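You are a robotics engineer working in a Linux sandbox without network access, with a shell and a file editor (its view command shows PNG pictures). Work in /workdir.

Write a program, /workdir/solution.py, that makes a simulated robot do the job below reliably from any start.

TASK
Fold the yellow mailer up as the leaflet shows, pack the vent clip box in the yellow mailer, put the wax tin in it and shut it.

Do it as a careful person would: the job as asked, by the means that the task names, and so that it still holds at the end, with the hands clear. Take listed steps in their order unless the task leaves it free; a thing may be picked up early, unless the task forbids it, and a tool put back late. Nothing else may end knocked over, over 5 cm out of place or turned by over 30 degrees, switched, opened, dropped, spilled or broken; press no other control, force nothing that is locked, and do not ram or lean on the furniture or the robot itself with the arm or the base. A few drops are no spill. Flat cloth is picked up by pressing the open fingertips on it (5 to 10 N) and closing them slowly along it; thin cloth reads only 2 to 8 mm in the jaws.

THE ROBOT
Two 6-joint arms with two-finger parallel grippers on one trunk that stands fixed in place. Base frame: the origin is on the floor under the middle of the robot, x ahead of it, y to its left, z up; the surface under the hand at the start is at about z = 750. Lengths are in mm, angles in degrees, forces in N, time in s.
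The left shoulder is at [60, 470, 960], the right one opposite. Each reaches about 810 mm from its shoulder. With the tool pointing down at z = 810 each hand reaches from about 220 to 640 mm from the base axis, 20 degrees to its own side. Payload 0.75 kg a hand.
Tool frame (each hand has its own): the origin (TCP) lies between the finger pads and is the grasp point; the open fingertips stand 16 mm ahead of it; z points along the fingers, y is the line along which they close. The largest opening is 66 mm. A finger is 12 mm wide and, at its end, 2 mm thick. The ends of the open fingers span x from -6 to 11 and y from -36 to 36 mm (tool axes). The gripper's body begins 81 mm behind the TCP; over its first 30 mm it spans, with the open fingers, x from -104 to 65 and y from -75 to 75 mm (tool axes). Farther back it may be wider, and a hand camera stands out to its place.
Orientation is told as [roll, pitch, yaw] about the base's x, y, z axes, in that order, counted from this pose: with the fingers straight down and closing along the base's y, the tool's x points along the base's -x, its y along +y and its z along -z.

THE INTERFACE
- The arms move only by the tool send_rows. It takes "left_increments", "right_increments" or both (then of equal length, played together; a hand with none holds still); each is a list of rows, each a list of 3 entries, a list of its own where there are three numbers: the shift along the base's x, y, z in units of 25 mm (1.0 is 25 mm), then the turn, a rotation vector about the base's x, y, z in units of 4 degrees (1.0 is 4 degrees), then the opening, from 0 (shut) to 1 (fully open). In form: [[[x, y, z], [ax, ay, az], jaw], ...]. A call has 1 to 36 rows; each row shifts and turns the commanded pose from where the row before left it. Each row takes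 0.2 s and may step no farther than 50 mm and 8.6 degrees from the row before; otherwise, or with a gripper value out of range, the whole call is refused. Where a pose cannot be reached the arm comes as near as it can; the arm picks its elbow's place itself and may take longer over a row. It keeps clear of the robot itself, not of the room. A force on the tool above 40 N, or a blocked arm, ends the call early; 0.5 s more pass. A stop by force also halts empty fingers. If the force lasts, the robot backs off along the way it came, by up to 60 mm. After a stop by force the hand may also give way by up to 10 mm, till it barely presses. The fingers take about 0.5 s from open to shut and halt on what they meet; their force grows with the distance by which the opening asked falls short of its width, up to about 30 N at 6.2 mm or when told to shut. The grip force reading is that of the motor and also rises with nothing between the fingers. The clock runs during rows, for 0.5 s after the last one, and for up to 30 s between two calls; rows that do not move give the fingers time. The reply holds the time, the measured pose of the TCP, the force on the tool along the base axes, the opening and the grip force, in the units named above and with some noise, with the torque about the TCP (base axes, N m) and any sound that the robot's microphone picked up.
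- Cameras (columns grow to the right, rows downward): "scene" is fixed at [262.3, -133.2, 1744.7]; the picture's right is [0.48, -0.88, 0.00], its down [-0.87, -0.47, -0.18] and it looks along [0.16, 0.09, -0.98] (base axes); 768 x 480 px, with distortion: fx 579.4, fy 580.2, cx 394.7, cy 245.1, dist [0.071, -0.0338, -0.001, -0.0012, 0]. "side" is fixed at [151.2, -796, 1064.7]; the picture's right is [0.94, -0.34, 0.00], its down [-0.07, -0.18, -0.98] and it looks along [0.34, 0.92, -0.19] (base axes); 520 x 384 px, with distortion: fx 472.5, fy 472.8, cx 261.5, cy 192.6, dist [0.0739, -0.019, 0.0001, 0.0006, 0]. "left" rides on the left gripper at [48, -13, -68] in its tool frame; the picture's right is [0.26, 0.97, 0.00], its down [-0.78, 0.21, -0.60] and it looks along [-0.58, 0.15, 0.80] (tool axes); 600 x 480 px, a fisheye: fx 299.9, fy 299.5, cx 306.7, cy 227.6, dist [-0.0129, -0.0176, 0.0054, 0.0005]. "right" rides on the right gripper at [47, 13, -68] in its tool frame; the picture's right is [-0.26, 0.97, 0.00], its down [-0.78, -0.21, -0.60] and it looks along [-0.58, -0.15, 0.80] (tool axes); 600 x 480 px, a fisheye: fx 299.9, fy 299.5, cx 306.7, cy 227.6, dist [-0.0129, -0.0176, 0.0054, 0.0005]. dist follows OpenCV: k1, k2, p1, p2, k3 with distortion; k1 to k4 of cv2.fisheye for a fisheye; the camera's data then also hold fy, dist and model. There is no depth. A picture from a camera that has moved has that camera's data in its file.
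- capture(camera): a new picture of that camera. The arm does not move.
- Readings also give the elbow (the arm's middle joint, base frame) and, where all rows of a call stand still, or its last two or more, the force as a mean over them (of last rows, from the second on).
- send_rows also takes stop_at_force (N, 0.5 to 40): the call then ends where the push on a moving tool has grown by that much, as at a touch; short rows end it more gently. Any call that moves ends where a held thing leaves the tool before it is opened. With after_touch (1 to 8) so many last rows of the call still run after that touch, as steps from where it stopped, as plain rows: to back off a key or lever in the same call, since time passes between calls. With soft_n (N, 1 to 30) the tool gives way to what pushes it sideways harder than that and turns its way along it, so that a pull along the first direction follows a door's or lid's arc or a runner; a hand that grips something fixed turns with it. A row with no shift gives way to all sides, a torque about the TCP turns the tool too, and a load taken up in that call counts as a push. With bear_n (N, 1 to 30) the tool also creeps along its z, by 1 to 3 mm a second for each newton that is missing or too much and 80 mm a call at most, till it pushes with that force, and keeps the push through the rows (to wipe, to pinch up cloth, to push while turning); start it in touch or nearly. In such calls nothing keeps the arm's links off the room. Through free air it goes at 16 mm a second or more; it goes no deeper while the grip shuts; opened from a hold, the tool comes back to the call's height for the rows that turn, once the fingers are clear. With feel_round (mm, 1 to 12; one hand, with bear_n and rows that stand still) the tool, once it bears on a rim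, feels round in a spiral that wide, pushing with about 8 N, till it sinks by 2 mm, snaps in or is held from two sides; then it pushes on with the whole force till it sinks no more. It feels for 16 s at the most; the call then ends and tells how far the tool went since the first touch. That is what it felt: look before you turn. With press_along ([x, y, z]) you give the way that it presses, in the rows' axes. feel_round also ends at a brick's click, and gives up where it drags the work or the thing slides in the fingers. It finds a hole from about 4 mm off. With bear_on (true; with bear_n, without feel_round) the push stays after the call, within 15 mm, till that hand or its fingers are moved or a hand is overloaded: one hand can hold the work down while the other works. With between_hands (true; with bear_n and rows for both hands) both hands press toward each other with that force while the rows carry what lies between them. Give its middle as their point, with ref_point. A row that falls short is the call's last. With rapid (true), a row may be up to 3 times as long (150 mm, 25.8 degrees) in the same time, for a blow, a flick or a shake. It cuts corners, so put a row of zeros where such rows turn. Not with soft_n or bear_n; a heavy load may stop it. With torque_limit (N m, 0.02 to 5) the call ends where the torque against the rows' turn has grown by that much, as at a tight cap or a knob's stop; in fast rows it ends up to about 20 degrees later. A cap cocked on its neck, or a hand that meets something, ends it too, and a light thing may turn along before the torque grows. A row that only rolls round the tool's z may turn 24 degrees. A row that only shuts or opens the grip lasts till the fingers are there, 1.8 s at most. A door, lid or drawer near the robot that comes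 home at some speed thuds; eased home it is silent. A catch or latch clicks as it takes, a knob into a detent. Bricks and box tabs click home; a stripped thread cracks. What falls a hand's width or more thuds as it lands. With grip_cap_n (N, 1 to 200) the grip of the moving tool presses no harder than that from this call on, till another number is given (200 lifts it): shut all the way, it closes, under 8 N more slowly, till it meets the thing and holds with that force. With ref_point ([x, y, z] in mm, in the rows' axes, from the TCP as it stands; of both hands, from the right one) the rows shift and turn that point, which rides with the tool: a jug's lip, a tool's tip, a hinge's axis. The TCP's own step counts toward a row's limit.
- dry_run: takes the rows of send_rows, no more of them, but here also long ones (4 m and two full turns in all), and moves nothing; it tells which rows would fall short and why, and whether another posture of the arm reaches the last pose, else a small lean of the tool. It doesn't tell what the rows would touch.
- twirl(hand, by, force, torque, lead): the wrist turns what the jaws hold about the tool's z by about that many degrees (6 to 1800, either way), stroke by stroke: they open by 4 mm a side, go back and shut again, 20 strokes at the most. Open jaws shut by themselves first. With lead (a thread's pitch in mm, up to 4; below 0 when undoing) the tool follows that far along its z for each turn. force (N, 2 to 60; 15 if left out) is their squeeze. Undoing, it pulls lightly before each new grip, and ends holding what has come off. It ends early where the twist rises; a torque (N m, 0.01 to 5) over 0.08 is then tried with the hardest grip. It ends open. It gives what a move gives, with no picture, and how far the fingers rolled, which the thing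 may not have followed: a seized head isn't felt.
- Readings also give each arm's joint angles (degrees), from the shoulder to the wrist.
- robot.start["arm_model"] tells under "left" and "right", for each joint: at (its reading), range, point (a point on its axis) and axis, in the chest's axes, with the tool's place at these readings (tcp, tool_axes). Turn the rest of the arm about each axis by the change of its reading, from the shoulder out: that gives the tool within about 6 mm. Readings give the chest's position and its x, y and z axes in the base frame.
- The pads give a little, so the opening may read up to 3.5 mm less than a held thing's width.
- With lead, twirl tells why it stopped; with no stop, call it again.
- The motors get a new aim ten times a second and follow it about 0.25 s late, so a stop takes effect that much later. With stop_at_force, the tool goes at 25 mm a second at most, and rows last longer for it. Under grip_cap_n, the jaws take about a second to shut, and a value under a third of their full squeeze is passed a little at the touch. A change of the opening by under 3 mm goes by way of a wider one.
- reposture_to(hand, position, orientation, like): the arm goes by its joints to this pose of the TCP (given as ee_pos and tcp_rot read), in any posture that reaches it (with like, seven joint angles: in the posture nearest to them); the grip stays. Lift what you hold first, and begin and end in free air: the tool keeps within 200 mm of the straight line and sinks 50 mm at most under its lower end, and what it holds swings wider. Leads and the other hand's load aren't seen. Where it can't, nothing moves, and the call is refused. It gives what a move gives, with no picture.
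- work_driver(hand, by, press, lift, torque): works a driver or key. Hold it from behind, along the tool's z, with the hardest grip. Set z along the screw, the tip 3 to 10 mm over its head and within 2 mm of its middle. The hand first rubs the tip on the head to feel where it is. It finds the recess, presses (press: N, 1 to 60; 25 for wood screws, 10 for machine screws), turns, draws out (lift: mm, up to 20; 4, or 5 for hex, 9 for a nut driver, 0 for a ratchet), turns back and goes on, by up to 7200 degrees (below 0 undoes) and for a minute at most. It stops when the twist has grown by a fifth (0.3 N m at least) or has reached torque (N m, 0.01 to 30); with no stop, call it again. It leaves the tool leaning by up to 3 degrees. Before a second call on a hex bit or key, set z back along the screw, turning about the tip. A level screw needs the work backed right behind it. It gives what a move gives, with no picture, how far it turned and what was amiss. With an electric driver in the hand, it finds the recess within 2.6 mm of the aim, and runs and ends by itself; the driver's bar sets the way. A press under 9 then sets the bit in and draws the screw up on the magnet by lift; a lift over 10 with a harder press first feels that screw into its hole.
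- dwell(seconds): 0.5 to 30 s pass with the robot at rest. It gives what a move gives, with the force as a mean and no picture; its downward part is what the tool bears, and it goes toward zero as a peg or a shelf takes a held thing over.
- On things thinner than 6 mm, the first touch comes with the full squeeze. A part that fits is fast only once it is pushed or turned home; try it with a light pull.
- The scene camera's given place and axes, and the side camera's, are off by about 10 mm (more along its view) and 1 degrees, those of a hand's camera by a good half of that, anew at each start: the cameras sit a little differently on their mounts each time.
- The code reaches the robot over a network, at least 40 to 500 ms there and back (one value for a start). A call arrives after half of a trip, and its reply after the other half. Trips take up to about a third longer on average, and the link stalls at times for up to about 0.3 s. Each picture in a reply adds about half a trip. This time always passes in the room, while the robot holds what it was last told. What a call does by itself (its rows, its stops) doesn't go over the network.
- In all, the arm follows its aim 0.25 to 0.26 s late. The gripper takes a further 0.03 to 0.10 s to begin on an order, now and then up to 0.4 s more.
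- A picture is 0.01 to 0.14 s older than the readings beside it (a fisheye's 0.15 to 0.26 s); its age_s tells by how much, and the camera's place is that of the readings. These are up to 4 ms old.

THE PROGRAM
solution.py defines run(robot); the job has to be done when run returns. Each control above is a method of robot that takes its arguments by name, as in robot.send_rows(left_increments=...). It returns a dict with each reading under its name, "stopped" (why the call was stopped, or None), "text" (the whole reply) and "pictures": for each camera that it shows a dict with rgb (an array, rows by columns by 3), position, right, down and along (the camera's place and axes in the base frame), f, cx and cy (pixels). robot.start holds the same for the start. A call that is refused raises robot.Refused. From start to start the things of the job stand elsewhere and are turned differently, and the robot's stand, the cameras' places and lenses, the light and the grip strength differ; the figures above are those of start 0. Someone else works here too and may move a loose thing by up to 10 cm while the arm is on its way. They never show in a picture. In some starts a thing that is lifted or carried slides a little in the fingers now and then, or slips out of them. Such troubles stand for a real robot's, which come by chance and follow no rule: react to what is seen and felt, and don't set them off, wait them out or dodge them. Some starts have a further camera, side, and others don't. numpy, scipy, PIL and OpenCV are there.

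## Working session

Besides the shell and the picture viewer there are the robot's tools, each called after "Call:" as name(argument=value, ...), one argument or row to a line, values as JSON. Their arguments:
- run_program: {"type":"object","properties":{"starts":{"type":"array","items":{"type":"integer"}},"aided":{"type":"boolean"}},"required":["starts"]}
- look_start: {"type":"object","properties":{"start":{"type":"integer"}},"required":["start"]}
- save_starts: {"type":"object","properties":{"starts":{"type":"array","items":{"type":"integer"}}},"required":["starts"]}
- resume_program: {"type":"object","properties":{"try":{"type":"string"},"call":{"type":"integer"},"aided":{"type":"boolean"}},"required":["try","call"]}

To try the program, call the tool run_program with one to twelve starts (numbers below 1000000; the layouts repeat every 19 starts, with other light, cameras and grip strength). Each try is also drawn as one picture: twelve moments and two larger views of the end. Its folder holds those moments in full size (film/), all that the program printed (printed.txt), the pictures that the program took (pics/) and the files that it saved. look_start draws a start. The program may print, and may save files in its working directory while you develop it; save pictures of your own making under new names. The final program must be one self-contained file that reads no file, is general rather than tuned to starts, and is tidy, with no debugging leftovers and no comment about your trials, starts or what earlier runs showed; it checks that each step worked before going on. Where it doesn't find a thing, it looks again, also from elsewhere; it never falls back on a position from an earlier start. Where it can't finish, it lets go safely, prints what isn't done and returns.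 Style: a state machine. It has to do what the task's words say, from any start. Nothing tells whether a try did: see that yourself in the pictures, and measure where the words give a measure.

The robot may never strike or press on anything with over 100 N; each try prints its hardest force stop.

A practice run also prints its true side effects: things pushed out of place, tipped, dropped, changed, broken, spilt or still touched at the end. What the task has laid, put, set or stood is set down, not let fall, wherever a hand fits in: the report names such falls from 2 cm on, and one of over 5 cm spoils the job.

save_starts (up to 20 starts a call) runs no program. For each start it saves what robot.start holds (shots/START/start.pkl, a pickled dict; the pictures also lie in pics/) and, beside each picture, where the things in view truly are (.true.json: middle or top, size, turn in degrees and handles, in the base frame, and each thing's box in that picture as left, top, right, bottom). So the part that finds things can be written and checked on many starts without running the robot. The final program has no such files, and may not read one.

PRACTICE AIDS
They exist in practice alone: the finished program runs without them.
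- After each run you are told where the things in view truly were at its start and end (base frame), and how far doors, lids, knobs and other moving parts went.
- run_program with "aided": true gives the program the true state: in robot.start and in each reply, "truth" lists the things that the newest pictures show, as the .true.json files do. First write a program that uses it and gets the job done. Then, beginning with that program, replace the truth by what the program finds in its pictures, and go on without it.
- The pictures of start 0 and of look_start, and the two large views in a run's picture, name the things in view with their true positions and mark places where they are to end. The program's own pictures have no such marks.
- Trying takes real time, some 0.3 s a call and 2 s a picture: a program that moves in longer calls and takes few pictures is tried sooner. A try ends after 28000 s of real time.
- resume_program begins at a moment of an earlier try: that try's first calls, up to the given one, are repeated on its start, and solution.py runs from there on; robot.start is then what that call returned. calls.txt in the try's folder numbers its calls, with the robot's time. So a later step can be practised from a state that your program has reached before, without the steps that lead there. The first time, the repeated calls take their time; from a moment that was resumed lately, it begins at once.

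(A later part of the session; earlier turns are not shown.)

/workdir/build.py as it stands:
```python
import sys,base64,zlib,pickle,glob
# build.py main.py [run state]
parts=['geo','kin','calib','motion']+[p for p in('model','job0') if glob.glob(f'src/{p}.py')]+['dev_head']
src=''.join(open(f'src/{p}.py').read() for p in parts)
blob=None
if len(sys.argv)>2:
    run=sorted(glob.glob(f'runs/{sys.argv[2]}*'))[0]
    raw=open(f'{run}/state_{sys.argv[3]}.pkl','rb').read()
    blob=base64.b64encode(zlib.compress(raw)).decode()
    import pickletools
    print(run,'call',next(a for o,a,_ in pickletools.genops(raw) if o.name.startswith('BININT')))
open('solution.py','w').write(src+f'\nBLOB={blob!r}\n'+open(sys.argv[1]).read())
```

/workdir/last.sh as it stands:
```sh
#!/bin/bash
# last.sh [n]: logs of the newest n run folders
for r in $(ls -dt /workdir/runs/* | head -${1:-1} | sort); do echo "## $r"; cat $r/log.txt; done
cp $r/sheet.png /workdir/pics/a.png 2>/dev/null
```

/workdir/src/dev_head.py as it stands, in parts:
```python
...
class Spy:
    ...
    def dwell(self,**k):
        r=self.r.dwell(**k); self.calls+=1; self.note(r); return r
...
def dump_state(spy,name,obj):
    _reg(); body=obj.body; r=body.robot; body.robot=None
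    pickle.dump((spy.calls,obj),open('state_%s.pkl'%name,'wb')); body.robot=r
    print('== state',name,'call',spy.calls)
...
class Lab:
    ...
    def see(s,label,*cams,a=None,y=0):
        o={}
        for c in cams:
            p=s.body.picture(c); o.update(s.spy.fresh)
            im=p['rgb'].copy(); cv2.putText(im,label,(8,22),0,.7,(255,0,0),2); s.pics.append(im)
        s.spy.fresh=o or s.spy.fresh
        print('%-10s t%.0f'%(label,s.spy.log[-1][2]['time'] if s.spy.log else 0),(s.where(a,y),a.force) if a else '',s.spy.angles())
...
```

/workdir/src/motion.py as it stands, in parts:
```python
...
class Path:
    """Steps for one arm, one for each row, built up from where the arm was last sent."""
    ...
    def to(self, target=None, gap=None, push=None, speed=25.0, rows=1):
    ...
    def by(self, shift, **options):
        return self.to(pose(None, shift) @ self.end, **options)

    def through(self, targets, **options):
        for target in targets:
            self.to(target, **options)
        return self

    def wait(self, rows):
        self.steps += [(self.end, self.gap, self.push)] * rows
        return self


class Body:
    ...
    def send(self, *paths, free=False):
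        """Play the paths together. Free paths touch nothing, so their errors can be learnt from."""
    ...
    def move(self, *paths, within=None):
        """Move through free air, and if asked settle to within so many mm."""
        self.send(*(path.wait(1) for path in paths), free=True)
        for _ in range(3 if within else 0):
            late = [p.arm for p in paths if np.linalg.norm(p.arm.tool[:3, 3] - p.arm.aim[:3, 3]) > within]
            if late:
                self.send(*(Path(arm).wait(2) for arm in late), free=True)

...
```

```bash
cd /workdir && cat src/calib.py; cat dev.py; cat shots/0/pics/000_scene.true.json | head -150
```

```text
# ---------------------------------------------------------------- the flat blank and the fingers in pictures

TABLE = 750.0
CARD = 3.0
NOMINAL_MOUNT = {hand: pose(np.array([[0.2588 * s, -0.7765, -0.5745], [0.9659, 0.2081 * s, 0.1539 * s],
                                      [0, -0.5948, 0.8039]]), (47.3, -12.5 * s, -68.4))
                 for hand, s in SIDE.items()}
# Half of the blank's outline (u away from the robot, v to the left), from the middle of its floor.
HALF_OUTLINE = np.array([
    (-96, 0), (-97.5, 5.5), (-101, 9.5), (-106.9, 11), (-106.8, 90), (-104.2, 93), (-104.2, 108), (-89.3, 134.1),
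    (-53, 134.1), (-50, 131), (-48.8, 134.1), (-48.8, 155), (-44.8, 155), (-41.9, 219.5), (41.9, 219.5),
    (44.8, 155), (48.8, 155), (48.8, 134.1), (50, 131), (53, 134.1), (89.8, 134.1), (105, 108), (105, 93),
    (110, 84), (113, 96), (122, 111), (135, 124), (150, 134), (174.8, 134), (192.2, 83.5), (199, 83.5),
    (199, 78.4), (235, 78.4), (244, 76), (250.5, 69.5), (253, 60), (253, 0)])


def nudge(x):
    """A small motion from a shift (mm) and a rotation vector (degrees)."""
    return pose(from_rotvec(x[3:6]), x[:3])


def flat_pose(x, y, yaw):
    """The mailer's frame: on the table under the middle of its floor."""
    return pose(turn(Z, yaw), (x, y, TABLE))


def outline_samples():
    """Points on the blank's upper outline, with their outward directions."""
    points, normals = [], []
    for a, b in zip(HALF_OUTLINE[:-1], HALF_OUTLINE[1:]):
        length = np.linalg.norm(b - a)
        if length >= 12:
            d = (b - a) / length
            for t in np.linspace(3, length - 3, max(2, int(length / 4))):
                for s in (1, -1):
                    points.append((a[0] + d[0] * t, s * (a[1] + d[1] * t), CARD))
                    normals.append((-d[1], s * d[0], 0))
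    return np.array(points), np.array(normals)


def yellow_mask(rgb):
    rgb = cv2.GaussianBlur(rgb.astype(np.float32), (0, 0), 0.8)
    r, g, b = rgb[..., 0], rgb[..., 1], rgb[..., 2]
    return ((np.minimum(r, g) - b) > 0.38 * (np.maximum(r, g) + 10)) & (r > 0.9 * g) & (g > 0.6 * r)


def top_view(picture, camera, image, box, height, cell):
    """An image laid onto a level plane; rows run along the base's x, columns along its y."""
    xs, ys = np.arange(box[0], box[1], cell), np.arange(box[2], box[3], cell)
    grid = np.stack(list(np.meshgrid(xs, ys, indexing='ij')) + [np.full((len(xs), len(ys)), height)], -1)
    pixels = Lens(picture).project(apply(inverse(camera), grid)).astype(np.float32)
    return cv2.remap(image, pixels[..., 0], pixels[..., 1], cv2.INTER_LINEAR)


def search_blank(picture, camera):
    """The flat blank's rough place (x, y, yaw) and how well it matches (0 to 1)."""
    cell, box = 4.0, (-50, 800, -600, 600)
    seen = top_view(picture, camera, yellow_mask(picture['rgb']).astype(np.float32), box, TABLE + CARD, cell)
    outline = np.r_[HALF_OUTLINE, HALF_OUTLINE[::-1] * (1, -1)]
    best = (-1.0, None)
    for yaw in range(-60, 61, 2):
        shape = np.zeros((150, 150), np.float32)
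        corners = (outline @ turn(Z, yaw)[:2, :2].T / cell + 75)[:, ::-1]
        cv2.fillPoly(shape, [np.round(corners * 8).astype(np.int32)], 1.0, shift=3)
        rim = cv2.dilate(shape, np.ones((9, 9), np.uint8)) - shape
        _, score, _, at = cv2.minMaxLoc(cv2.matchTemplate(seen, (shape - rim) / shape.sum(), cv2.TM_CCORR))
        if score > best[0]:
            best = (score, np.array([box[0] + (at[1] + 75) * cell, box[2] + (at[0] + 75) * cell, yaw]))
    return best[1], best[0]


def edge_normals(lens, to_camera, points, tangents, outwards):
    """Pixels of edge points and the edges' normals there, pointing outward."""
    p = lens.project(apply(to_camera, points))
    t = lens.project(apply(to_camera, points + 0.5 * tangents)) - p
    o = lens.project(apply(to_camera, points + 0.5 * outwards)) - p
    n = np.stack([t[:, 1], -t[:, 0]], 1) / np.maximum(np.linalg.norm(t, axis=1, keepdims=True), 1e-9)
    return p, n * np.where((n * o).sum(1) < 0, -1.0, 1.0)[:, None]


def profiles(image, p, n, reach):
    """The image along each normal, in half pixels, from reach + 5 pixels inside to as far outside."""
    at = (p[:, None] + n[:, None] * np.arange(-reach - 5, reach + 5.01, 0.5)[None, :, None]).astype(np.float32)
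    return cv2.remap(image, at[..., 0], at[..., 1], cv2.INTER_LINEAR)


def strongest_step(drop, allowed, reach, least):
    """Where along each profile the allowed drop is greatest (pixels), and whether it is a clear one."""
    rows = np.arange(len(drop))
    k = np.clip((drop * allowed).argmax(1), 1, drop.shape[1] - 2)
    a, b, c = drop[rows, k - 1], drop[rows, k], drop[rows, k + 1]
    good = (b > least) & allowed[rows, k] & (b >= a) & (b >= c)
    return k / 2 - reach + 0.25 * (a - c) / np.minimum(a - 2 * b + c, -1e-3), good


def edge_errors(lens, to_camera, points, pixels, normals):
    return ((lens.project(apply(to_camera, points)) - pixels) * normals).sum(1)


def fit_blank(picture, camera):
    """Refine a camera's pose in the flat blank's frame. Gives it with the edge points that fit."""
    lens = Lens(picture)
    points, outwards = outline_samples()
    rgb = cv2.GaussianBlur(picture['rgb'].astype(np.float32), (0, 0), 0.7)
    chroma, value = rgb[..., 1] - rgb[..., 2], rgb.max(2)
    edges = None
    for reach in (30, 20, 12, 6, 3, 3):
        p, n = edge_normals(lens, inverse(camera), points, np.cross(outwards, Z), outwards)
        c, v = profiles(chroma, p, n, reach), profiles(value, p, n, reach)
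        purity = c / (v + 10)
        allowed = (purity[:, 4:-16] > 0.4) & (purity[:, 18:-2] < 0.33) & (v[:, 20:] > 60)
        offset, good = strongest_step(c[:, 8:-12] - c[:, 12:-8], allowed, reach, 10)
        if good.sum() < 30:
            return camera, None
        edges = (points[good], (p + n * offset[:, None])[good], n[good])
        damping = 0.15 if reach > 6 else 0.02
        fit = least_squares(lambda x: np.r_[edge_errors(lens, inverse(camera @ nudge(x)), *edges), x * damping],
                            np.zeros(6), loss='soft_l1' if reach > 6 else 'cauchy', f_scale=max(0.5, reach / 8))
        camera = camera @ nudge(fit.x)
    close = np.abs(edge_errors(lens, inverse(camera), *edges)) < 1.0
    return camera, tuple(part[close] for part in edges) if close.sum() >= 60 else None


FINGER_X = 3.5      # the middle of a fingertip along the tool's x


def finger_section(gap, side, back):
    """The four corners of a finger, so many mm back from its tip."""
    x0, x1 = FINGER_X - 4.95 - 0.344 * back, FINGER_X + 4.95 + 0.21 * back
    y0, y1 = gap / 2 - 0.13 + 0.091 * back, gap / 2 + 1.46 + 0.407 * back
    return np.array([(x, side * y, TIP - back) for x, y in ((x0, y0), (x1, y0), (x1, y1), (x0, y1))])


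def finger_outline(gap, eye):
    """Points, tangents and outward directions on both fingers' outlines as seen from eye."""
    samples = []
    for side in (1, -1):
        corners = np.r_[finger_section(gap, side, 0), finger_section(gap, side, 32)]
        for i, j in [(k, (k + 1) % 4) for k in range(4)] + [(k, k + 4) for k in range(4)]:
            a, b = corners[i], corners[j]
            beside = (corners - eye) @ unit(np.cross(a - eye, b - eye))
            length = np.linalg.norm(b - a)
            if length > 5 and (beside.min() > -1e-3 or beside.max() < 1e-3):
                for t in np.linspace(1.5 / length, 1 - 1.5 / length, 8 if length < 15 else 14):
                    point = a + (b - a) * t
                    samples.append((point, (b - a) / length, unit(point - corners.mean(0))))
    return [np.array(part) for part in zip(*samples)]


def fit_fingers(shots, mount):
    """A hand camera's pose on its hand, from the open fingers in its (picture, gap) shots."""
    lens = Lens(shots[0][0])
    values = [cv2.GaussianBlur(p['rgb'][..., :2].astype(np.float32).mean(2), (0, 0), 0.7) for p, _ in shots]
    x = np.zeros(6)
    for reach in (30, 30, 20, 12, 6, 3, 3):
        found = []
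        for value, (_, gap) in zip(values, shots):
            camera = mount @ nudge(x)
            points, tangents, outwards = finger_outline(gap, camera[:3, 3])
            p, n = edge_normals(lens, inverse(camera), points, tangents, outwards)
            v = profiles(value, p, n, reach)
            allowed = (v[:, :-20] < 62) & (v[:, 2:-18] < 62)
            offset, good = strongest_step(v[:, 12:-8] - v[:, 8:-12], allowed, reach, 12)
            found.append((points[good], (p + n * offset[:, None])[good], n[good]))
        edges = [np.concatenate(part) for part in zip(*found)]
        weights = np.array([0.1, 0.1, 0.1, 3, 3, 3])
        x = least_squares(lambda x: np.r_[edge_errors(lens, inverse(mount @ nudge(x)), *edges), x * weights], x,
                          loss='soft_l1' if reach > 6 else 'cauchy', f_scale=max(0.5, reach / 10)).x
    close = np.abs(edge_errors(lens, inverse(mount @ nudge(x)), *edges)) < 1.0
    return mount @ nudge(x), close.sum() / (len(shots) * len(points))


def solve_calibration(views, mounts, place):
    """Joint offsets, hand camera mounts and the blank's place from views of (hand, joints, camera in blank)."""
    def unpack(x):
        parts = {}
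        for k, hand in enumerate(HANDS):
            own = x[3 + 12 * k:15 + 12 * k]
            parts[hand] = (own[:6], about((0, 0, TIP), unit(own[9:] + 1e-9), np.linalg.norm(own[9:]))
                           @ pose(None, own[6:9]) @ mounts[hand])
        return flat_pose(*x[:3]), parts

    def errors(x):
        frame, parts = unpack(x)
        out = []
        for hand, q, seen in views:
            bias, mount = parts[hand]
            read, true = tool_pose(hand, q + bias), frame @ seen @ inverse(mount)
            out.append(np.r_[(true[:3, 3] - read[:3, 3]) / 1.0, to_rotvec(true[:3, :3] @ read[:3, :3].T) / 0.3])
        return np.array(out)

    spread = np.r_[50, 50, 10, np.tile([0.8, 0.7, 1.0, 2, 2, 2, 0.2, 0.2, 0.2, 0.5, 0.5, 0.5], 2)]
    first = np.r_[place, np.zeros(24)]
    x = least_squares(lambda x: np.r_[errors(x).ravel(), (x - first) / spread], first, loss='soft_l1', f_scale=2).x
    return unpack(x) + (errors(x),)
exec(open('/workdir/src/geo.py').read());exec(open('/workdir/src/kin.py').read())
import pickle,glob,json,sys,os
np.set_printoptions(precision=2,suppress=True,linewidth=170)
def sheet(ims,cols,path,scale=1,rgb=True):
    ims=[cv2.resize(i,None,fx=scale,fy=scale,interpolation=cv2.INTER_AREA if scale<1 else cv2.INTER_CUBIC) for i in ims]
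    H=max(i.shape[0] for i in ims);W=max(i.shape[1] for i in ims)
    rows=(len(ims)+cols-1)//cols
    o=np.zeros((H*rows,W*cols,3),np.uint8)
    for k,i in enumerate(ims):
        if i.ndim==2: i=np.dstack([i]*3)
        o[k//cols*H:k//cols*H+i.shape[0],k%cols*W:k%cols*W+i.shape[1]]=i
    cv2.imwrite(path,o[...,::-1] if rgb else o)
def loadpic(base):
    p=json.load(open(base+'.json')); p['rgb']=cv2.imread(base+'.png')[...,::-1].copy(); return p
def rectify(pic,M,u0=-130,u1=280,v0=-240,v1=240,res=3,T=None,z=0):
    # top view in mailer frame M: up = +u, left = +v
    T=camera_pose(pic) if T is None else T
    uu=np.arange(u1,u0,-1/res); vv=np.arange(v1,v0,-1/res)
    P=np.stack(list(np.meshgrid(uu,vv,indexing='ij'))+[np.full((len(uu),len(vv)),z)],-1)
    px=Lens(pic).project(apply(inverse(T)@M,P)).astype(np.float32)
    return cv2.remap(pic['rgb'],px[...,0],px[...,1],cv2.INTER_CUBIC)
{"time_s": 0.0, "things": [{"name": "yellow mailer", "centre": [361.0, 2.0, 751.0], "size": [186.0, 93.0, 3.0], "yaw": -79.0, "tilt": 0, "foot_top_z": [750.0, 753.0], "box": [291, 223, 401, 308]}, {"name": "vent clip box", "centre": [459.0, 228.0, 758.0], "size": [70.0, 46.0, 17.0], "yaw": -75.0, "tilt": 0, "foot_top_z": [750.0, 767.0], "box": [260, 140, 291, 173]}, {"name": "yellow mailer inside", "top": [365.0, 2.0, 753.0], "size": [142.0, 66.0], "yaw": -79.0}, {"name": "wax tin", "centre": [540.0, -219.0, 758.0], "size": [54.0, 54.0, 17.0], "yaw": 13.0, "tilt": 0, "foot_top_z": [750.0, 767.0], "box": [496, 221, 529, 252]}, {"name": "yellow mailer left front ear", "centre": [267.0, 96.0, 751.0], "handles": [[268.0, 111.0, 751.0]], "moves": "turns", "axis": [0.98, 0.19, 0.0], "pivot": [269.0, 76.0, 751.0], "now": -0.0, "shut_open": [90.0, 0.0], "box": [261, 270, 292, 305]}, {"name": "yellow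 mailer right front ear", "centre": [308.0, -120.0, 751.0], "handles": [[315.0, -134.0, 751.0]], "moves": "turns", "axis": [-0.98, -0.19, 0.0], "pivot": [302.0, -101.0, 751.0], "now": -0.0, "shut_open": [90.0, 0.0], "box": [385, 309, 413, 334]}, {"name": "yellow mailer left outer wall", "centre": [338.0, 122.0, 751.0], "moves": "turns", "axis": [0.98, 0.19, 0.0], "pivot": [343.0, 93.0, 751.0], "now": -0.0, "shut_open": [90.0, 0.0], "box": [265, 213, 309, 274]}, {"name": "yellow mailer left wall top", "centre": [332.0, 155.0, 751.0], "moves": "turns", "axis": [0.98, 0.19, 0.0], "pivot": [332.0, 151.0, 751.0], "now": -0.0, "shut_open": [90.0, 0.0], "box": [262, 213, 276, 246]}, {"name": "yellow mailer front wall", "centre": [287.0, -13.0, 751.0], "moves": "turns", "axis": [-0.19, 0.98, 0.0], "pivot": [315.0, -7.0, 751.0], "now": 0.0, "shut_open": [90.0, 0.0], "box": [280, 274, 391, 311]}, {"name": "yellow mailer left inner wall", "centre": [326.0, 186.0, 751.0], "handles": [[322.0, 207.0, 751.0]], "moves": "turns", "axis": [0.98, 0.19, 0.0], "pivot": [331.0, 158.0, 751.0], "now": -0.0, "shut_open": [90.0, 0.0], "box": [230, 205, 273, 248]}, {"name": "yellow mailer right outer wall", "centre": [384.0, -119.0, 751.0], "moves": "turns", "axis": [-0.98, -0.19, 0.0], "pivot": [378.0, -90.0, 751.0], "now": -0.0, "shut_open": [90.0, 0.0], "box": [393, 260, 443, 320]}, {"name": "yellow mailer right wall top", "centre": [390.0, -151.0, 751.0], "moves": "turns", "axis": [-0.98, -0.19, 0.0], "pivot": [389.0, -148.0, 751.0], "now": -0.0, "shut_open": [90.0, 0.0], "box": [427, 269, 446, 318]}, {"name": "yellow mailer left back ear", "centre": [413.0, 124.0, 751.0], "handles": [[407.0, 137.0, 751.0]], "moves": "turns", "axis": [0.98, 0.19, 0.0], "pivot": [420.0, 104.0, 751.0], "now": 0.0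, "shut_open": [90.0, 0.0], "box": [289, 192, 322, 222]}, {"name": "yellow mailer right inner wall", "centre": [396.0, -183.0, 751.0], "handles": [[400.0, -204.0, 751.0]], "moves": "turns", "axis": [-0.98, -0.19, 0.0], "pivot": [391.0, -155.0, 751.0], "now": -0.0, "shut_open": [90.0, 0.0], "box": [430, 270, 477, 327]}, {"name": "yellow mailer back wall", "centre": [436.0, 16.0, 751.0], "moves": "turns", "axis": [0.19, -0.98, 0.0], "pivot": [407.0, 10.0, 751.0], "now": -0.0, "shut_open": [90.0, 0.0], "box": [310, 193, 419, 243]}, {"name": "yellow mailer right back ear", "centre": [455.0, -93.0, 751.0], "handles": [[454.0, -107.0, 751.0]], "moves": "turns", "axis": [-0.98, -0.19, 0.0], "pivot": [453.0, -72.0, 751.0], "now": 0.0, "shut_open": [90.0, 0.0], "box": [417, 226, 438, 261]}]}
```

View /workdir/start0/pics/000_scene.png

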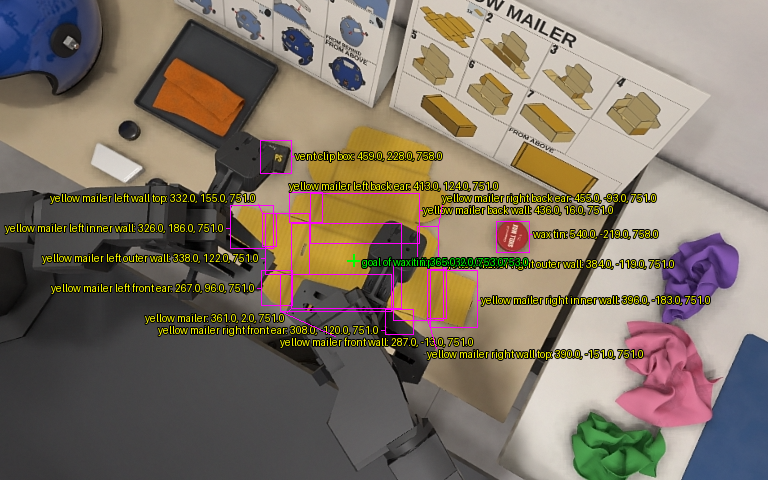

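View /workdir/start0/pics/000_side.png

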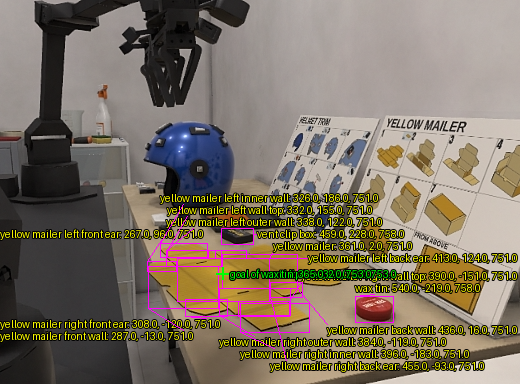

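```bash
cd /workdir && ls pics runs; ls runs/007*; cat runs/007*/log.txt; cat runs/007*/printed.txt | head -30; nproc; free -g
```

```text
pics:
a.png
b.png
scenes0.png
scenes1.png
scenes2.png

runs:
002_start0
003_start13
003_start14
004_start0
004_start14
005_start13
005_start14
006_start14
007_start14
calls.txt
film
film.png
log.txt
moves.pkl
pics
printed.txt
sheet.png
solution.py
hold       t60 (array([-1.2, 41.1,  6.1]), array([-6.2,  8.3, 20.4])) M[371, 49, 751] y0 t0 
down       t62 (array([  25.8, -227.3,    3.6]), array([-1.9,  0.6, 12.8])) M[371, 49, 751] y0 t0 
in -221    t65 (array([  26.8, -228.1,    2.8]), array([-13.3, -13.6,  23.8])) M[371, 49, 751] y0 t0 
in -218    t67 (array([  26.9, -228. ,    2.8]), array([-16.1, -18.2,  28.1])) M[371, 49, 751] y0 t0 
   ! 36 stops so far: 1, the hardest at 40 N
   ! 36 stopped in row 3 (right hand): the force on the tool passed its limit at 40 N (the readings are from after the stop); the commanded pose is now the measured one
TROUBLE a move ended early (stopped in row 3 (right hand): the force on the tool passed its limit at 40 N (the readings are from after the stop); the commanded pose is now the measured one)
trouble    t69  M[372, 48, 751] y0 t0 
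2
               total        used        free      shared  buff/cache   available
Mem:               3           0           3           0           0           3
Swap:              0           0           0
```

```bash
cd /workdir && cat > exp5.py <<'EOF'
def main(lab,body,L,R):
    tip=lab.tip
    hl=((0.1,-.55,-1),(-1,0,0))
    def al(t): return ((0,math.sin(math.radians(t)),-math.cos(math.radians(t))),(-1,0,0))
    y=-33   # lower finger of the right hand
    body.move(Path(L).to(tip((0,40,20),*hl),gap=0),Path(R).to(tip((25,-230,60),*al(8),y)).to(tip((25,-228,12),*al(8),y)),within=1)
    body.send(Path(L).to(tip((0,40,4),*hl),push=(0,0,-5),speed=5).wait(1))
    lab.see('hold',a=L)
    body.send(Path(R).to(tip((25,-228,1),*al(8),y),speed=3).wait(1))
    lab.see('down','right',a=R,y=y)
    for v in(-221,-217,-213):
        body.send(Path(R).to(tip((25,v,1),*al(8),y),speed=2).wait(1))
        lab.see('in %d'%v,'right',a=R,y=y)
    for ang,t,r in((3,8,120),(6,10,120),(10,20,120),(15,35,118),(25,45,112),(40,45,105)):
        body.send(Path(R).to(tip((25,-93-r*math.cos(math.radians(ang)),r*math.sin(math.radians(ang))),*al(t),y),push=(0,0,0),speed=3).wait(1))
        lab.see('up %d'%ang,'side',a=R,y=y)
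    body.move(Path(R).by((0,-70,0)))
    lab.see('free','side',a=R,y=y)
    lab.spy.dwell(seconds=10); lab.see('later','side')
EOF
python3 build.py exp5.py 006 cal
```

```text
runs/006_start14 call 24
```

Call:
resume_program(
  try="006_start14",
  call=24,
  aided=true,
)

```text
start 14: the program ran to its end; ended at 98 s after 28 calls; force stops 0; side effects: mailer is still touched; picture: runs/008_start14/film.png
truly, at the start (base frame, mm): yellow mailer middle [370.0, 50.0, 751.0], turned -90.0 degrees; vent clip box middle [470.0, 282.0, 758.0], turned 16.0 degrees; yellow mailer inside top [374.0, 50.0, 753.0], turned -90.0 degrees; wax tin middle [354.0, -222.0, 758.0], turned -72.0 degrees; yellow mailer left inner wall middle [370.0, 238.0, 751.0], turned to -0.0 degrees (shut 90.0, open 0.0); yellow mailer left wall top middle [370.0, 206.0, 751.0], turned to -0.0 degrees (shut 90.0, open 0.0); yellow mailer left outer wall middle [370.0, 173.0, 751.0], turned to -0.0 degrees (shut 90.0, open 0.0); yellow mailer left front ear middle [296.0, 160.0, 751.0], turned to -0.0 degrees (shut 90.0, open 0.0); yellow mailer left back ear middle [445.0, 160.0, 751.0], turned to 0.0 degrees (shut 90.0, open 0.0); yellow mailer right front ear middle [296.0, -60.0, 751.0], turned to -0.0 degrees (shut 90.0, open 0.0); yellow mailer right outer wall middle [370.0, -73.0, 751.0], turned to -0.0 degrees (shut 90.0, open 0.0); yellow mailer right wall top middle [370.0, -106.0, 751.0], turned to -0.0 degrees (shut 90.0, open 0.0); pivot cap middle [315.0, 415.0, 756.0], turned -90.0 degrees; yellow mailer right inner wall middle [370.0, -138.0, 751.0], turned to -0.0 degrees (shut 90.0, open 0.0); yellow mailer front wall middle [294.0, 50.0, 751.0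], turned to 0.0 degrees (shut 90.0, open 0.0); yellow mailer left lid wing middle [520.0, 153.0, 751.0], turned to 0.0 degrees (shut 90.0, open 0.0)
truly, at the end (base frame, mm): yellow mailer middle [372.0, 48.0, 751.0], turned -90.0 degrees; vent clip box middle [470.0, 282.0, 758.0], turned 16.0 degrees; yellow mailer inside top [376.0, 48.0, 753.0], turned -90.0 degrees; wax tin middle [354.0, -222.0, 758.0], turned -72.0 degrees; yellow mailer left outer wall middle [372.0, 171.0, 751.0], turned to 0.0 degrees (shut 90.0, open 0.0); yellow mailer back wall middle [448.0, 48.0, 751.0], turned to 0.0 degrees (shut 90.0, open 0.0); yellow mailer front wall middle [296.0, 48.0, 752.0], turned to 0.0 degrees (shut 90.0, open 0.0); yellow mailer left back ear middle [446.0, 158.0, 752.0], turned to 0.0 degrees (shut 90.0, open 0.0); yellow mailer left front ear middle [297.0, 158.0, 752.0], turned to 0.0 degrees (shut 90.0, open 0.0); yellow mailer left wall top middle [372.0, 204.0, 752.0], turned to -0.0 degrees (shut 90.0, open 0.0); yellow mailer right inner wall middle [373.0, -140.0, 752.0], turned to 0.4 degrees (shut 90.0, open 0.0); yellow mailer right wall top middle [373.0, -108.0, 752.0], turned to 0.3 degrees (shut 90.0, open 0.0); yellow mailer left inner wall middle [371.0, 236.0, 752.0], turned to -0.0 degrees (shut 90.0, open 0.0); yellow mailer right outer wall middle [373.0, -75.0, 751.0], turned to 0.0 degrees (shut 90.0, open 0.0); yellow mailer lid middle [523.0, 49.0, 752.0], turned to -0.0 degrees (shut 90.0, open 0.0); yellow mailer left lid wing middle [522.0, 152.0, 751.0], turned to 0.0 degrees (shut 90.0, open 0.0)
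truly, parts that move: yellow mailer left inner wall turns from 90 (shut) to 0 (open) degrees: -0 at the start, -0 to -0 on the way, -0 at the end; yellow mailer left wall top turns from 90 (shut) to 0 (open) degrees: -0 at the start, -0 to -0 on the way, -0 at the end; yellow mailer left outer wall turns from 90 (shut) to 0 (open) degrees: -0 at the start, -0 to -0 on the way, 0 at the end; yellow mailer left front ear turns from 90 (shut) to 0 (open) degrees: -0 at the start, -0 to -0 on the way, 0 at the end; yellow mailer left back ear turns from 90 (shut) to 0 (open) degrees: 0 at the start, 0 to 0 on the way, 0 at the end; yellow mailer right front ear turns from 90 (shut) to 0 (open) degrees: -0 at the start, -0 to -0 on the way, 0 at the end; yellow mailer right outer wall turns from 90 (shut) to 0 (open) degrees: -0 at the start, -0 to 3.8 on the way, 0 at the end; yellow mailer right wall top turns from 90 (shut) to 0 (open) degrees: -0 at the start, -0 to 4.4 on the way, 0.3 at the end
```

```bash
cd /workdir && ./last.sh
```

```text
## /workdir/runs/008_start14
hold       t58 (array([-0.2, 38.1,  6.6]), array([-3.9,  5.3, 12.9])) M[371, 49, 751] y0 t0 
down       t60 (array([  24.2, -227.5,    2.2]), array([ 0.8, -0.3, 10.9])) M[371, 49, 751] y0 t0 
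in -221    t62 (array([  24.3, -227.2,    2.4]), array([-12.1, -13.5,  11.5])) M[371, 49, 751] y0 t0 
in -217    t65 (array([  25.1, -226.1,    2.5]), array([ -7.8, -11.4,  11.7])) M[371, 49, 751] y0 t0 
in -213    t67 (array([  26.8, -223. ,    2.4]), array([-12.1, -14.7,  12.5])) M[371, 49, 751] y0 t0 
up 3       t69 (array([  27.7, -218.5,    4.3]), array([ 0.7, -2.9, -5. ])) M[371, 48, 751] y0 t0 RO 1
up 6       t71 (array([  28.2, -218.4,    9.7]), array([ 8.6,  4.1, -5.9])) M[372, 48, 751] y0 t0 RI 1 RO 2 RT 1
up 10      t74 (array([  28.2, -217. ,   19.7]), array([ 9.4,  3.4, -3.7])) M[372, 48, 751] y0 t0 RI 4 RO 4 RT 4
up 15      t77 (array([  25.4, -206. ,   30. ]), array([ 6.4,  5.4, -4.3])) M[372, 48, 751] y0 t0 
up 25      t80 (array([  24.7, -192.2,   47.6]), array([ 7.5,  4.8, -4.8])) M[372, 48, 751] y0 t0 
up 40      t84 (array([  23.2, -173.2,   66.6]), array([ 0.1, -1.1, -4.4])) M[372, 48, 751] y0 t0 
free       t86 (array([  24.2, -243.6,   67.9]), array([ 8. ,  3.6, -5. ])) M[372, 48, 751] y0 t0 
later      t86  M[372, 48, 751] y0 t0 
```

View /workdir/pics/a.png

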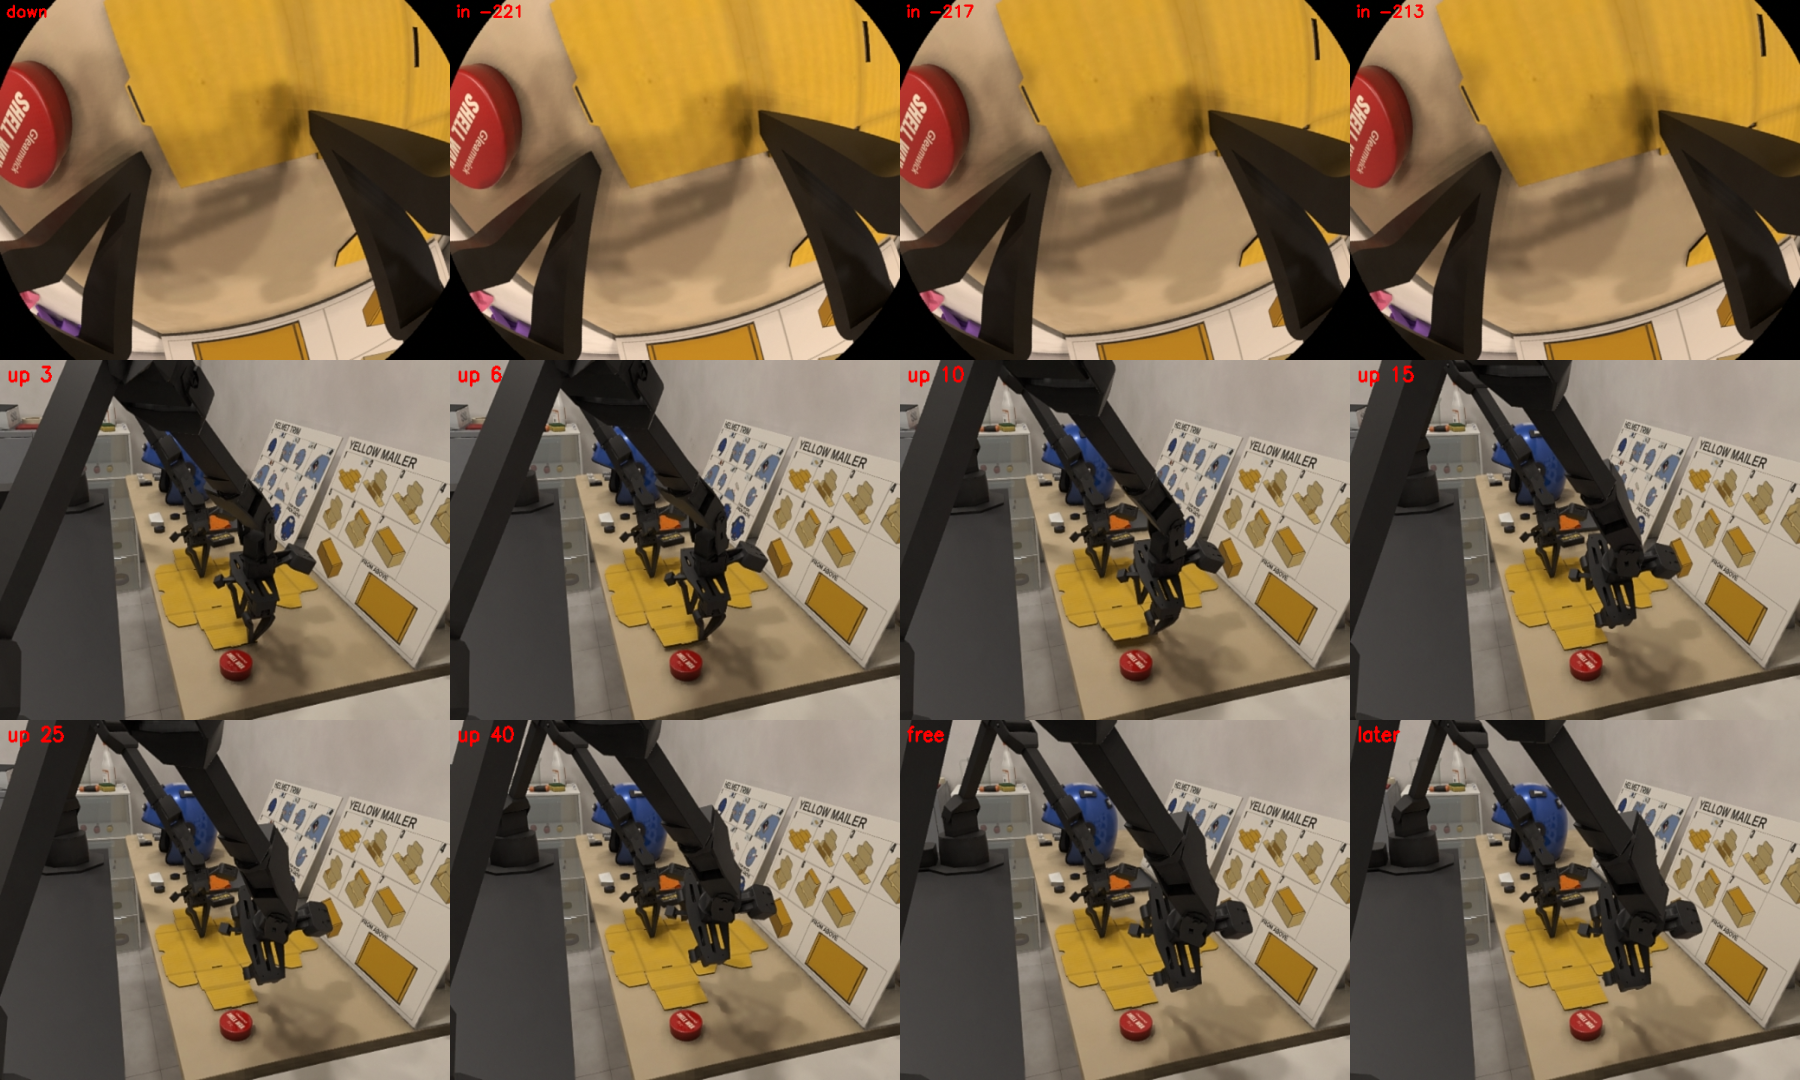

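```bash
cd /workdir && cat > exp6.py <<'EOF'
def main(lab,body,L,R):
    tip=lab.tip
    hl=((0.1,-.7,-1),(-1,0,0))
    def al(t): return ((0,math.sin(math.radians(t)),-math.cos(math.radians(t))),(-1,0,0))
    y=-33   # lower finger of the right hand
    U=162
    body.move(Path(L).to(tip((U,50,20),*hl),gap=0),Path(R).to(tip((U,-142,60),*al(8),y)).to(tip((U,-140,12),*al(8),y)),within=1)
    body.send(Path(L).to(tip((U,50,4),*hl),push=(0,0,-5),speed=5).wait(1))
    lab.see('hold',a=L)
    body.send(Path(R).to(tip((U,-140,2),*al(8),y),speed=3).wait(1))
    lab.see('down','right',a=R,y=y)
    body.send(Path(R).to(tip((U,-126,2),*al(8),y),speed=2).wait(1))
    lab.see('in','right',a=R,y=y)
    r=46
    def arc(ang,r,t=8): return tip((U,-81-r*math.cos(math.radians(ang)),3+r*math.sin(math.radians(ang))),*al(t),y)
    a0=0
    for ang in (10,20,40,60,80):
        body.send(Path(R).through([arc(a,r) for a in np.linspace(a0,ang,5)[1:]],speed=4).wait(1)); a0=ang
        lab.see('up %d'%ang,'right',a=R,y=y)
    body.move(Path(R).to(arc(80,75),speed=6))
    lab.see('free','right',a=R,y=y)
    lab.spy.dwell(seconds=10); lab.see('later','right','side')
    dump_state(lab.spy,'wing',lab.job)
EOF
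python3 build.py exp6.py 006 cal
```

```text
runs/006_start14 call 24
```

Call:
resume_program(
  try="006_start14",
  call=24,
  aided=true,
)

```text
start 14: the program ran to its end; ended at 56 s after 3 calls; force stops 0; side effects: none; picture: runs/009_start14/film.png
truly, at the start (base frame, mm): yellow mailer middle [370.0, 50.0, 751.0], turned -90.0 degrees; vent clip box middle [470.0, 282.0, 758.0], turned 16.0 degrees; yellow mailer inside top [374.0, 50.0, 753.0], turned -90.0 degrees; wax tin middle [354.0, -222.0, 758.0], turned -72.0 degrees; yellow mailer left inner wall middle [370.0, 238.0, 751.0], turned to -0.0 degrees (shut 90.0, open 0.0); yellow mailer left wall top middle [370.0, 206.0, 751.0], turned to -0.0 degrees (shut 90.0, open 0.0); yellow mailer left outer wall middle [370.0, 173.0, 751.0], turned to -0.0 degrees (shut 90.0, open 0.0); yellow mailer left front ear middle [296.0, 160.0, 751.0], turned to -0.0 degrees (shut 90.0, open 0.0); yellow mailer left back ear middle [445.0, 160.0, 751.0], turned to 0.0 degrees (shut 90.0, open 0.0); yellow mailer right front ear middle [296.0, -60.0, 751.0], turned to -0.0 degrees (shut 90.0, open 0.0); yellow mailer right outer wall middle [370.0, -73.0, 751.0], turned to -0.0 degrees (shut 90.0, open 0.0); yellow mailer right wall top middle [370.0, -106.0, 751.0], turned to -0.0 degrees (shut 90.0, open 0.0); pivot cap middle [315.0, 415.0, 756.0], turned -90.0 degrees; yellow mailer right inner wall middle [370.0, -138.0, 751.0], turned to -0.0 degrees (shut 90.0, open 0.0); yellow mailer front wall middle [294.0, 50.0, 751.0], turned to 0.0 degrees (shut 90.0, open 0.0); yellow mailer left lid wing middle [520.0, 153.0, 751.0], turned to 0.0 degrees (shut 90.0, open 0.0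)
truly, at the end (base frame, mm): yellow mailer middle [370.0, 50.0, 751.0], turned -90.0 degrees; vent clip box middle [470.0, 282.0, 758.0], turned 16.0 degrees; yellow mailer inside top [374.0, 50.0, 753.0], turned -90.0 degrees; wax tin middle [354.0, -222.0, 758.0], turned -72.0 degrees; yellow mailer right lid wing middle [520.0, -53.0, 751.0], turned to 0.0 degrees (shut 90.0, open 0.0); yellow mailer left lid wing middle [520.0, 153.0, 751.0], turned to 0.0 degrees (shut 90.0, open 0.0); yellow mailer lid middle [521.0, 50.0, 751.0], turned to -0.0 degrees (shut 90.0, open 0.0); yellow mailer tuck flap middle [591.0, 50.0, 751.0], turned to -0.0 degrees (shut 90.0, open 0.0); yellow mailer right back ear middle [444.0, -60.0, 751.0], turned to 0.0 degrees (shut 90.0, open 0.0); yellow mailer left back ear middle [445.0, 160.0, 751.0], turned to 0.0 degrees (shut 90.0, open 0.0); yellow mailer back wall middle [446.0, 50.0, 751.0], turned to -0.0 degrees (shut 90.0, open 0.0); yellow mailer right outer wall middle [370.0, -73.0, 751.0], turned to -0.0 degrees (shut 90.0, open 0.0); yellow mailer right wall top middle [370.0, -106.0, 751.0], turned to -0.0 degrees (shut 90.0, open 0.0); yellow mailer right inner wall middle [370.0, -138.0, 751.0], turned to -0.0 degrees (shut 90.0, open 0.0); yellow mailer left outer wall middle [370.0, 173.0, 751.0], turned to -0.0 degrees (shut 90.0, open 0.0); mailer leaflet middle [710.0, -90.0, 893.0], turned -91.0 degrees
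truly, parts that move: yellow mailer left inner wall turns from 90 (shut) to 0 (open) degrees: -0 at the start, -0 to -0 on the way, -0 at the end; yellow mailer left wall top turns from 90 (shut) to 0 (open) degrees: -0 at the start, -0 to -0 on the way, -0 at the end; yellow mailer left outer wall turns from 90 (shut) to 0 (open) degrees: -0 at the start, -0 to -0 on the way, -0 at the end; yellow mailer left front ear turns from 90 (shut) to 0 (open) degrees: -0 at the start, -0 to -0 on the way, -0 at the end; yellow mailer left back ear turns from 90 (shut) to 0 (open) degrees: 0 at the start, 0 to 0 on the way, 0 at the end; yellow mailer right front ear turns from 90 (shut) to 0 (open) degrees: -0 at the start, -0 to -0 on the way, -0 at the end; yellow mailer right outer wall turns from 90 (shut) to 0 (open) degrees: -0 at the start, -0 to -0 on the way, -0 at the end; yellow mailer right wall top turns from 90 (shut) to 0 (open) degrees: -0 at the start, -0 to -0 on the way, -0 at the end
```

```bash
cd /workdir && ./last.sh
```

```text
## /workdir/runs/009_start14
   ! 25 right hand out of reach, approached as far as the arm can: row 15 (row 15: joint 2 at its end (1 is at the shoulder); short by 13.0 mm and 0.0 degrees)
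TROUBLE a move ended early (out of reach)
trouble    t54  M[370, 50, 751] y0 t0 
```

View /workdir/pics/a.png

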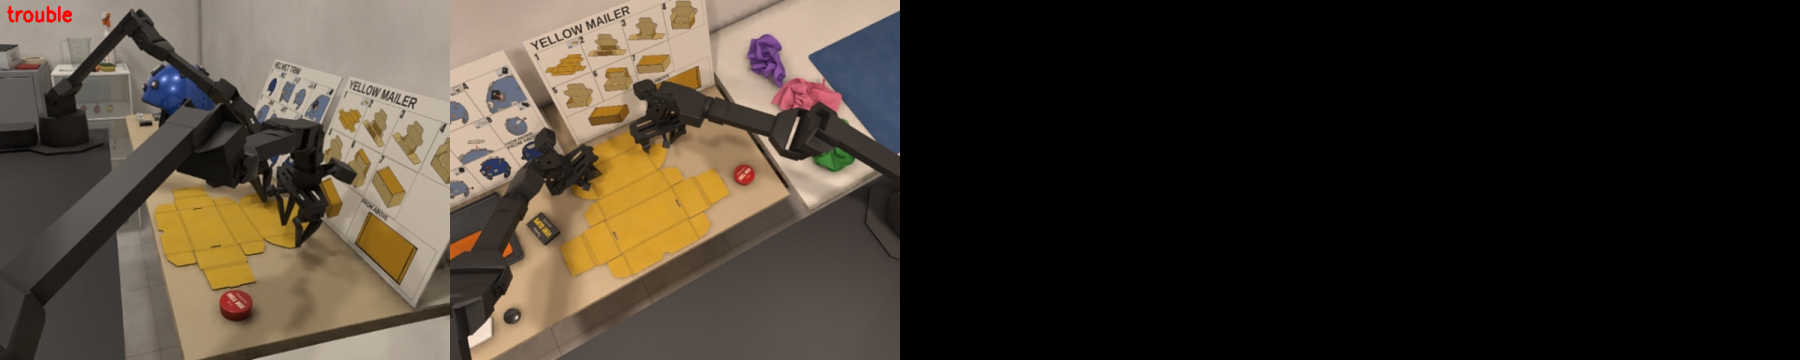

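```bash
cd /workdir && cat > exp6.py <<'EOF'
def main(lab,body,L,R):
    tip=lab.tip
    hl=((0.1,-.9,-1),(-1,0,0))
    def al(t): return ((0,math.sin(math.radians(t)),-math.cos(math.radians(t))),(-1,0,0))
    y=-33   # lower finger of the right hand
    U=72
    body.move(Path(L).to(tip((U,30,20),*hl),gap=0),Path(R).to(tip((U,-142,60),*al(8),y)).to(tip((U,-140,12),*al(8),y)),within=1)
    body.send(Path(L).to(tip((U,30,4),*hl),push=(0,0,-5),speed=5).wait(1))
    lab.see('hold',a=L)
    body.send(Path(R).to(tip((U,-140,2),*al(8),y),speed=3).wait(1))
    lab.see('down','right',a=R,y=y)
    body.send(Path(R).to(tip((U,-126,2),*al(8),y),speed=2).wait(1))
    lab.see('in','right',a=R,y=y)
    r=37
    def arc(ang,r,t=8): return tip((U,-90-r*math.cos(math.radians(ang)),3+r*math.sin(math.radians(ang))),*al(t),y)
    a0=0
    for ang in (10,20,40,60,80):
        body.send(Path(R).through([arc(a,r) for a in np.linspace(a0,ang,5)[1:]],speed=4).wait(1)); a0=ang
        lab.see('up %d'%ang,'right',a=R,y=y)
    body.move(Path(R).to(arc(80,75),speed=6))
    lab.see('free','right',a=R,y=y)
    lab.spy.dwell(seconds=10); lab.see('later','right','side')
    dump_state(lab.spy,'wing',lab.job)
EOF
python3 build.py exp6.py 006 cal
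```

```text
runs/006_start14 call 24
```

Call:
resume_program(
  try="006_start14",
  call=24,
  aided=true,
)

```text
start 14: the program ran to its end; ended at 94 s after 24 calls; force stops 0; side effects: mailer back is still touched; picture: runs/010_start14/film.png
truly, at the start (base frame, mm): yellow mailer middle [370.0, 50.0, 751.0], turned -90.0 degrees; vent clip box middle [470.0, 282.0, 758.0], turned 16.0 degrees; yellow mailer inside top [374.0, 50.0, 753.0], turned -90.0 degrees; wax tin middle [354.0, -222.0, 758.0], turned -72.0 degrees; yellow mailer left inner wall middle [370.0, 238.0, 751.0], turned to -0.0 degrees (shut 90.0, open 0.0); yellow mailer left wall top middle [370.0, 206.0, 751.0], turned to -0.0 degrees (shut 90.0, open 0.0); yellow mailer left outer wall middle [370.0, 173.0, 751.0], turned to -0.0 degrees (shut 90.0, open 0.0); yellow mailer left front ear middle [296.0, 160.0, 751.0], turned to -0.0 degrees (shut 90.0, open 0.0); yellow mailer left back ear middle [445.0, 160.0, 751.0], turned to 0.0 degrees (shut 90.0, open 0.0); yellow mailer right front ear middle [296.0, -60.0, 751.0], turned to -0.0 degrees (shut 90.0, open 0.0); yellow mailer right outer wall middle [370.0, -73.0, 751.0], turned to -0.0 degrees (shut 90.0, open 0.0); yellow mailer right wall top middle [370.0, -106.0, 751.0], turned to -0.0 degrees (shut 90.0, open 0.0); pivot cap middle [315.0, 415.0, 756.0], turned -90.0 degrees; yellow mailer right inner wall middle [370.0, -138.0, 751.0], turned to -0.0 degrees (shut 90.0, open 0.0); yellow mailer front wall middle [294.0, 50.0, 751.0], turned to 0.0 degrees (shut 90.0, open 0.0); yellow mailer left lid wing middle [520.0, 153.0, 751.0], turned to 0.0 degrees (shut 90.0, open 0.0)
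truly, at the end (base frame, mm): yellow mailer middle [375.0, 47.0, 752.0], turned -89.0 degrees; vent clip box middle [470.0, 282.0, 758.0], turned 16.0 degrees; yellow mailer inside top [379.0, 47.0, 753.0], turned -89.0 degrees; wax tin middle [354.0, -222.0, 758.0], turned -72.0 degrees; yellow mailer back wall middle [451.0, 48.0, 751.0], turned to 0.0 degrees (shut 90.0, open 0.0); yellow mailer left back ear middle [447.0, 158.0, 752.0], turned to 0.1 degrees (shut 90.0, open 0.0); yellow mailer lid middle [525.0, 50.0, 751.0], turned to 0.0 degrees (shut 90.0, open 0.0); yellow mailer left lid wing middle [523.0, 153.0, 752.0], turned to 0.0 degrees (shut 90.0, open 0.0); yellow mailer right back ear middle [451.0, -62.0, 752.0], turned to 2.4 degrees (shut 90.0, open 0.0); yellow mailer left outer wall middle [372.0, 170.0, 752.0], turned to 0.0 degrees (shut 90.0, open 0.0); yellow mailer right lid wing middle [527.0, -54.0, 752.0], turned to 0.0 degrees (shut 90.0, open 0.0); yellow mailer right outer wall middle [377.0, -76.0, 752.0], turned to 0.0 degrees (shut 90.0, open 0.0); yellow mailer left wall top middle [372.0, 203.0, 752.0], turned to -0.0 degrees (shut 90.0, open 0.0); yellow mailer right wall top middle [377.0, -109.0, 752.0], turned to -0.0 degrees (shut 90.0, open 0.0); yellow mailer tuck flap middle [596.0, 51.0, 752.0], turned to -0.0 degrees (shut 90.0, open 0.0); yellow mailer front wall middle [299.0, 46.0, 752.0], turned to -0.0 degrees (shut 90.0, open 0.0)
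truly, parts that move: yellow mailer left inner wall turns from 90 (shut) to 0 (open) degrees: -0 at the start, -0 to -0 on the way, -0 at the end; yellow mailer left wall top turns from 90 (shut) to 0 (open) degrees: -0 at the start, -0 to -0 on the way, -0 at the end; yellow mailer left outer wall turns from 90 (shut) to 0 (open) degrees: -0 at the start, -0 to -0 on the way, 0 at the end; yellow mailer left front ear turns from 90 (shut) to 0 (open) degrees: -0 at the start, -0 to -0 on the way, -0 at the end; yellow mailer left back ear turns from 90 (shut) to 0 (open) degrees: 0 at the start, 0 to 0.1 on the way, 0.1 at the end; yellow mailer right front ear turns from 90 (shut) to 0 (open) degrees: -0 at the start, -0 to -0 on the way, -0 at the end; yellow mailer right outer wall turns from 90 (shut) to 0 (open) degrees: -0 at the start, -0 to -0 on the way, 0 at the end; yellow mailer right wall top turns from 90 (shut) to 0 (open) degrees: -0 at the start, -0 to -0 on the way, -0 at the end
```

```bash
cd /workdir && ./last.sh
```

```text
## /workdir/runs/010_start14
hold       t60 (array([73.7, 29.4,  7.1]), array([-8.3,  6.5, 15.1])) M[372, 49, 752] y0 t0 
down       t62 (array([  74. , -137.8,    4.6]), array([2.4, 1.2, 2.8])) M[372, 48, 752] y0 t0 
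in         t65 (array([  74.7, -134.5,    3.2]), array([-13.6, -16.9,   7.6])) M[372, 48, 752] y0 t0 
up 10      t68 (array([  76.2, -134.7,    5.9]), array([ 0.1, -1.9, -5.9])) M[373, 48, 752] y0 t0 RBE 4
up 20      t70 (array([  78.1, -132.9,   15. ]), array([-3.8, -7.1, -4.8])) M[374, 47, 752] y1 t0 RBE 17
up 40      t73 (array([  70.6, -119.4,   23. ]), array([-4.3, -5.2, -0.9])) M[374, 47, 752] y1 t0 RBE 2
up 60      t75 (array([  73.3, -108.8,   35.2]), array([-10.9, -12.9,   1.2])) M[374, 47, 752] y1 t0 RBE 2
up 80      t78 (array([ 72.3, -97.8,  40.2]), array([-12.4, -13.3,   0.8])) M[374, 47, 752] y1 t0 RBE 2
free       t81 (array([  70.5, -103.7,   76.1]), array([ 2.4,  3.3, -5. ])) M[374, 47, 752] y1 t0 RBE 2
later      t81  M[375, 47, 752] y1 t0 RBE 2
== state wing call 48
```

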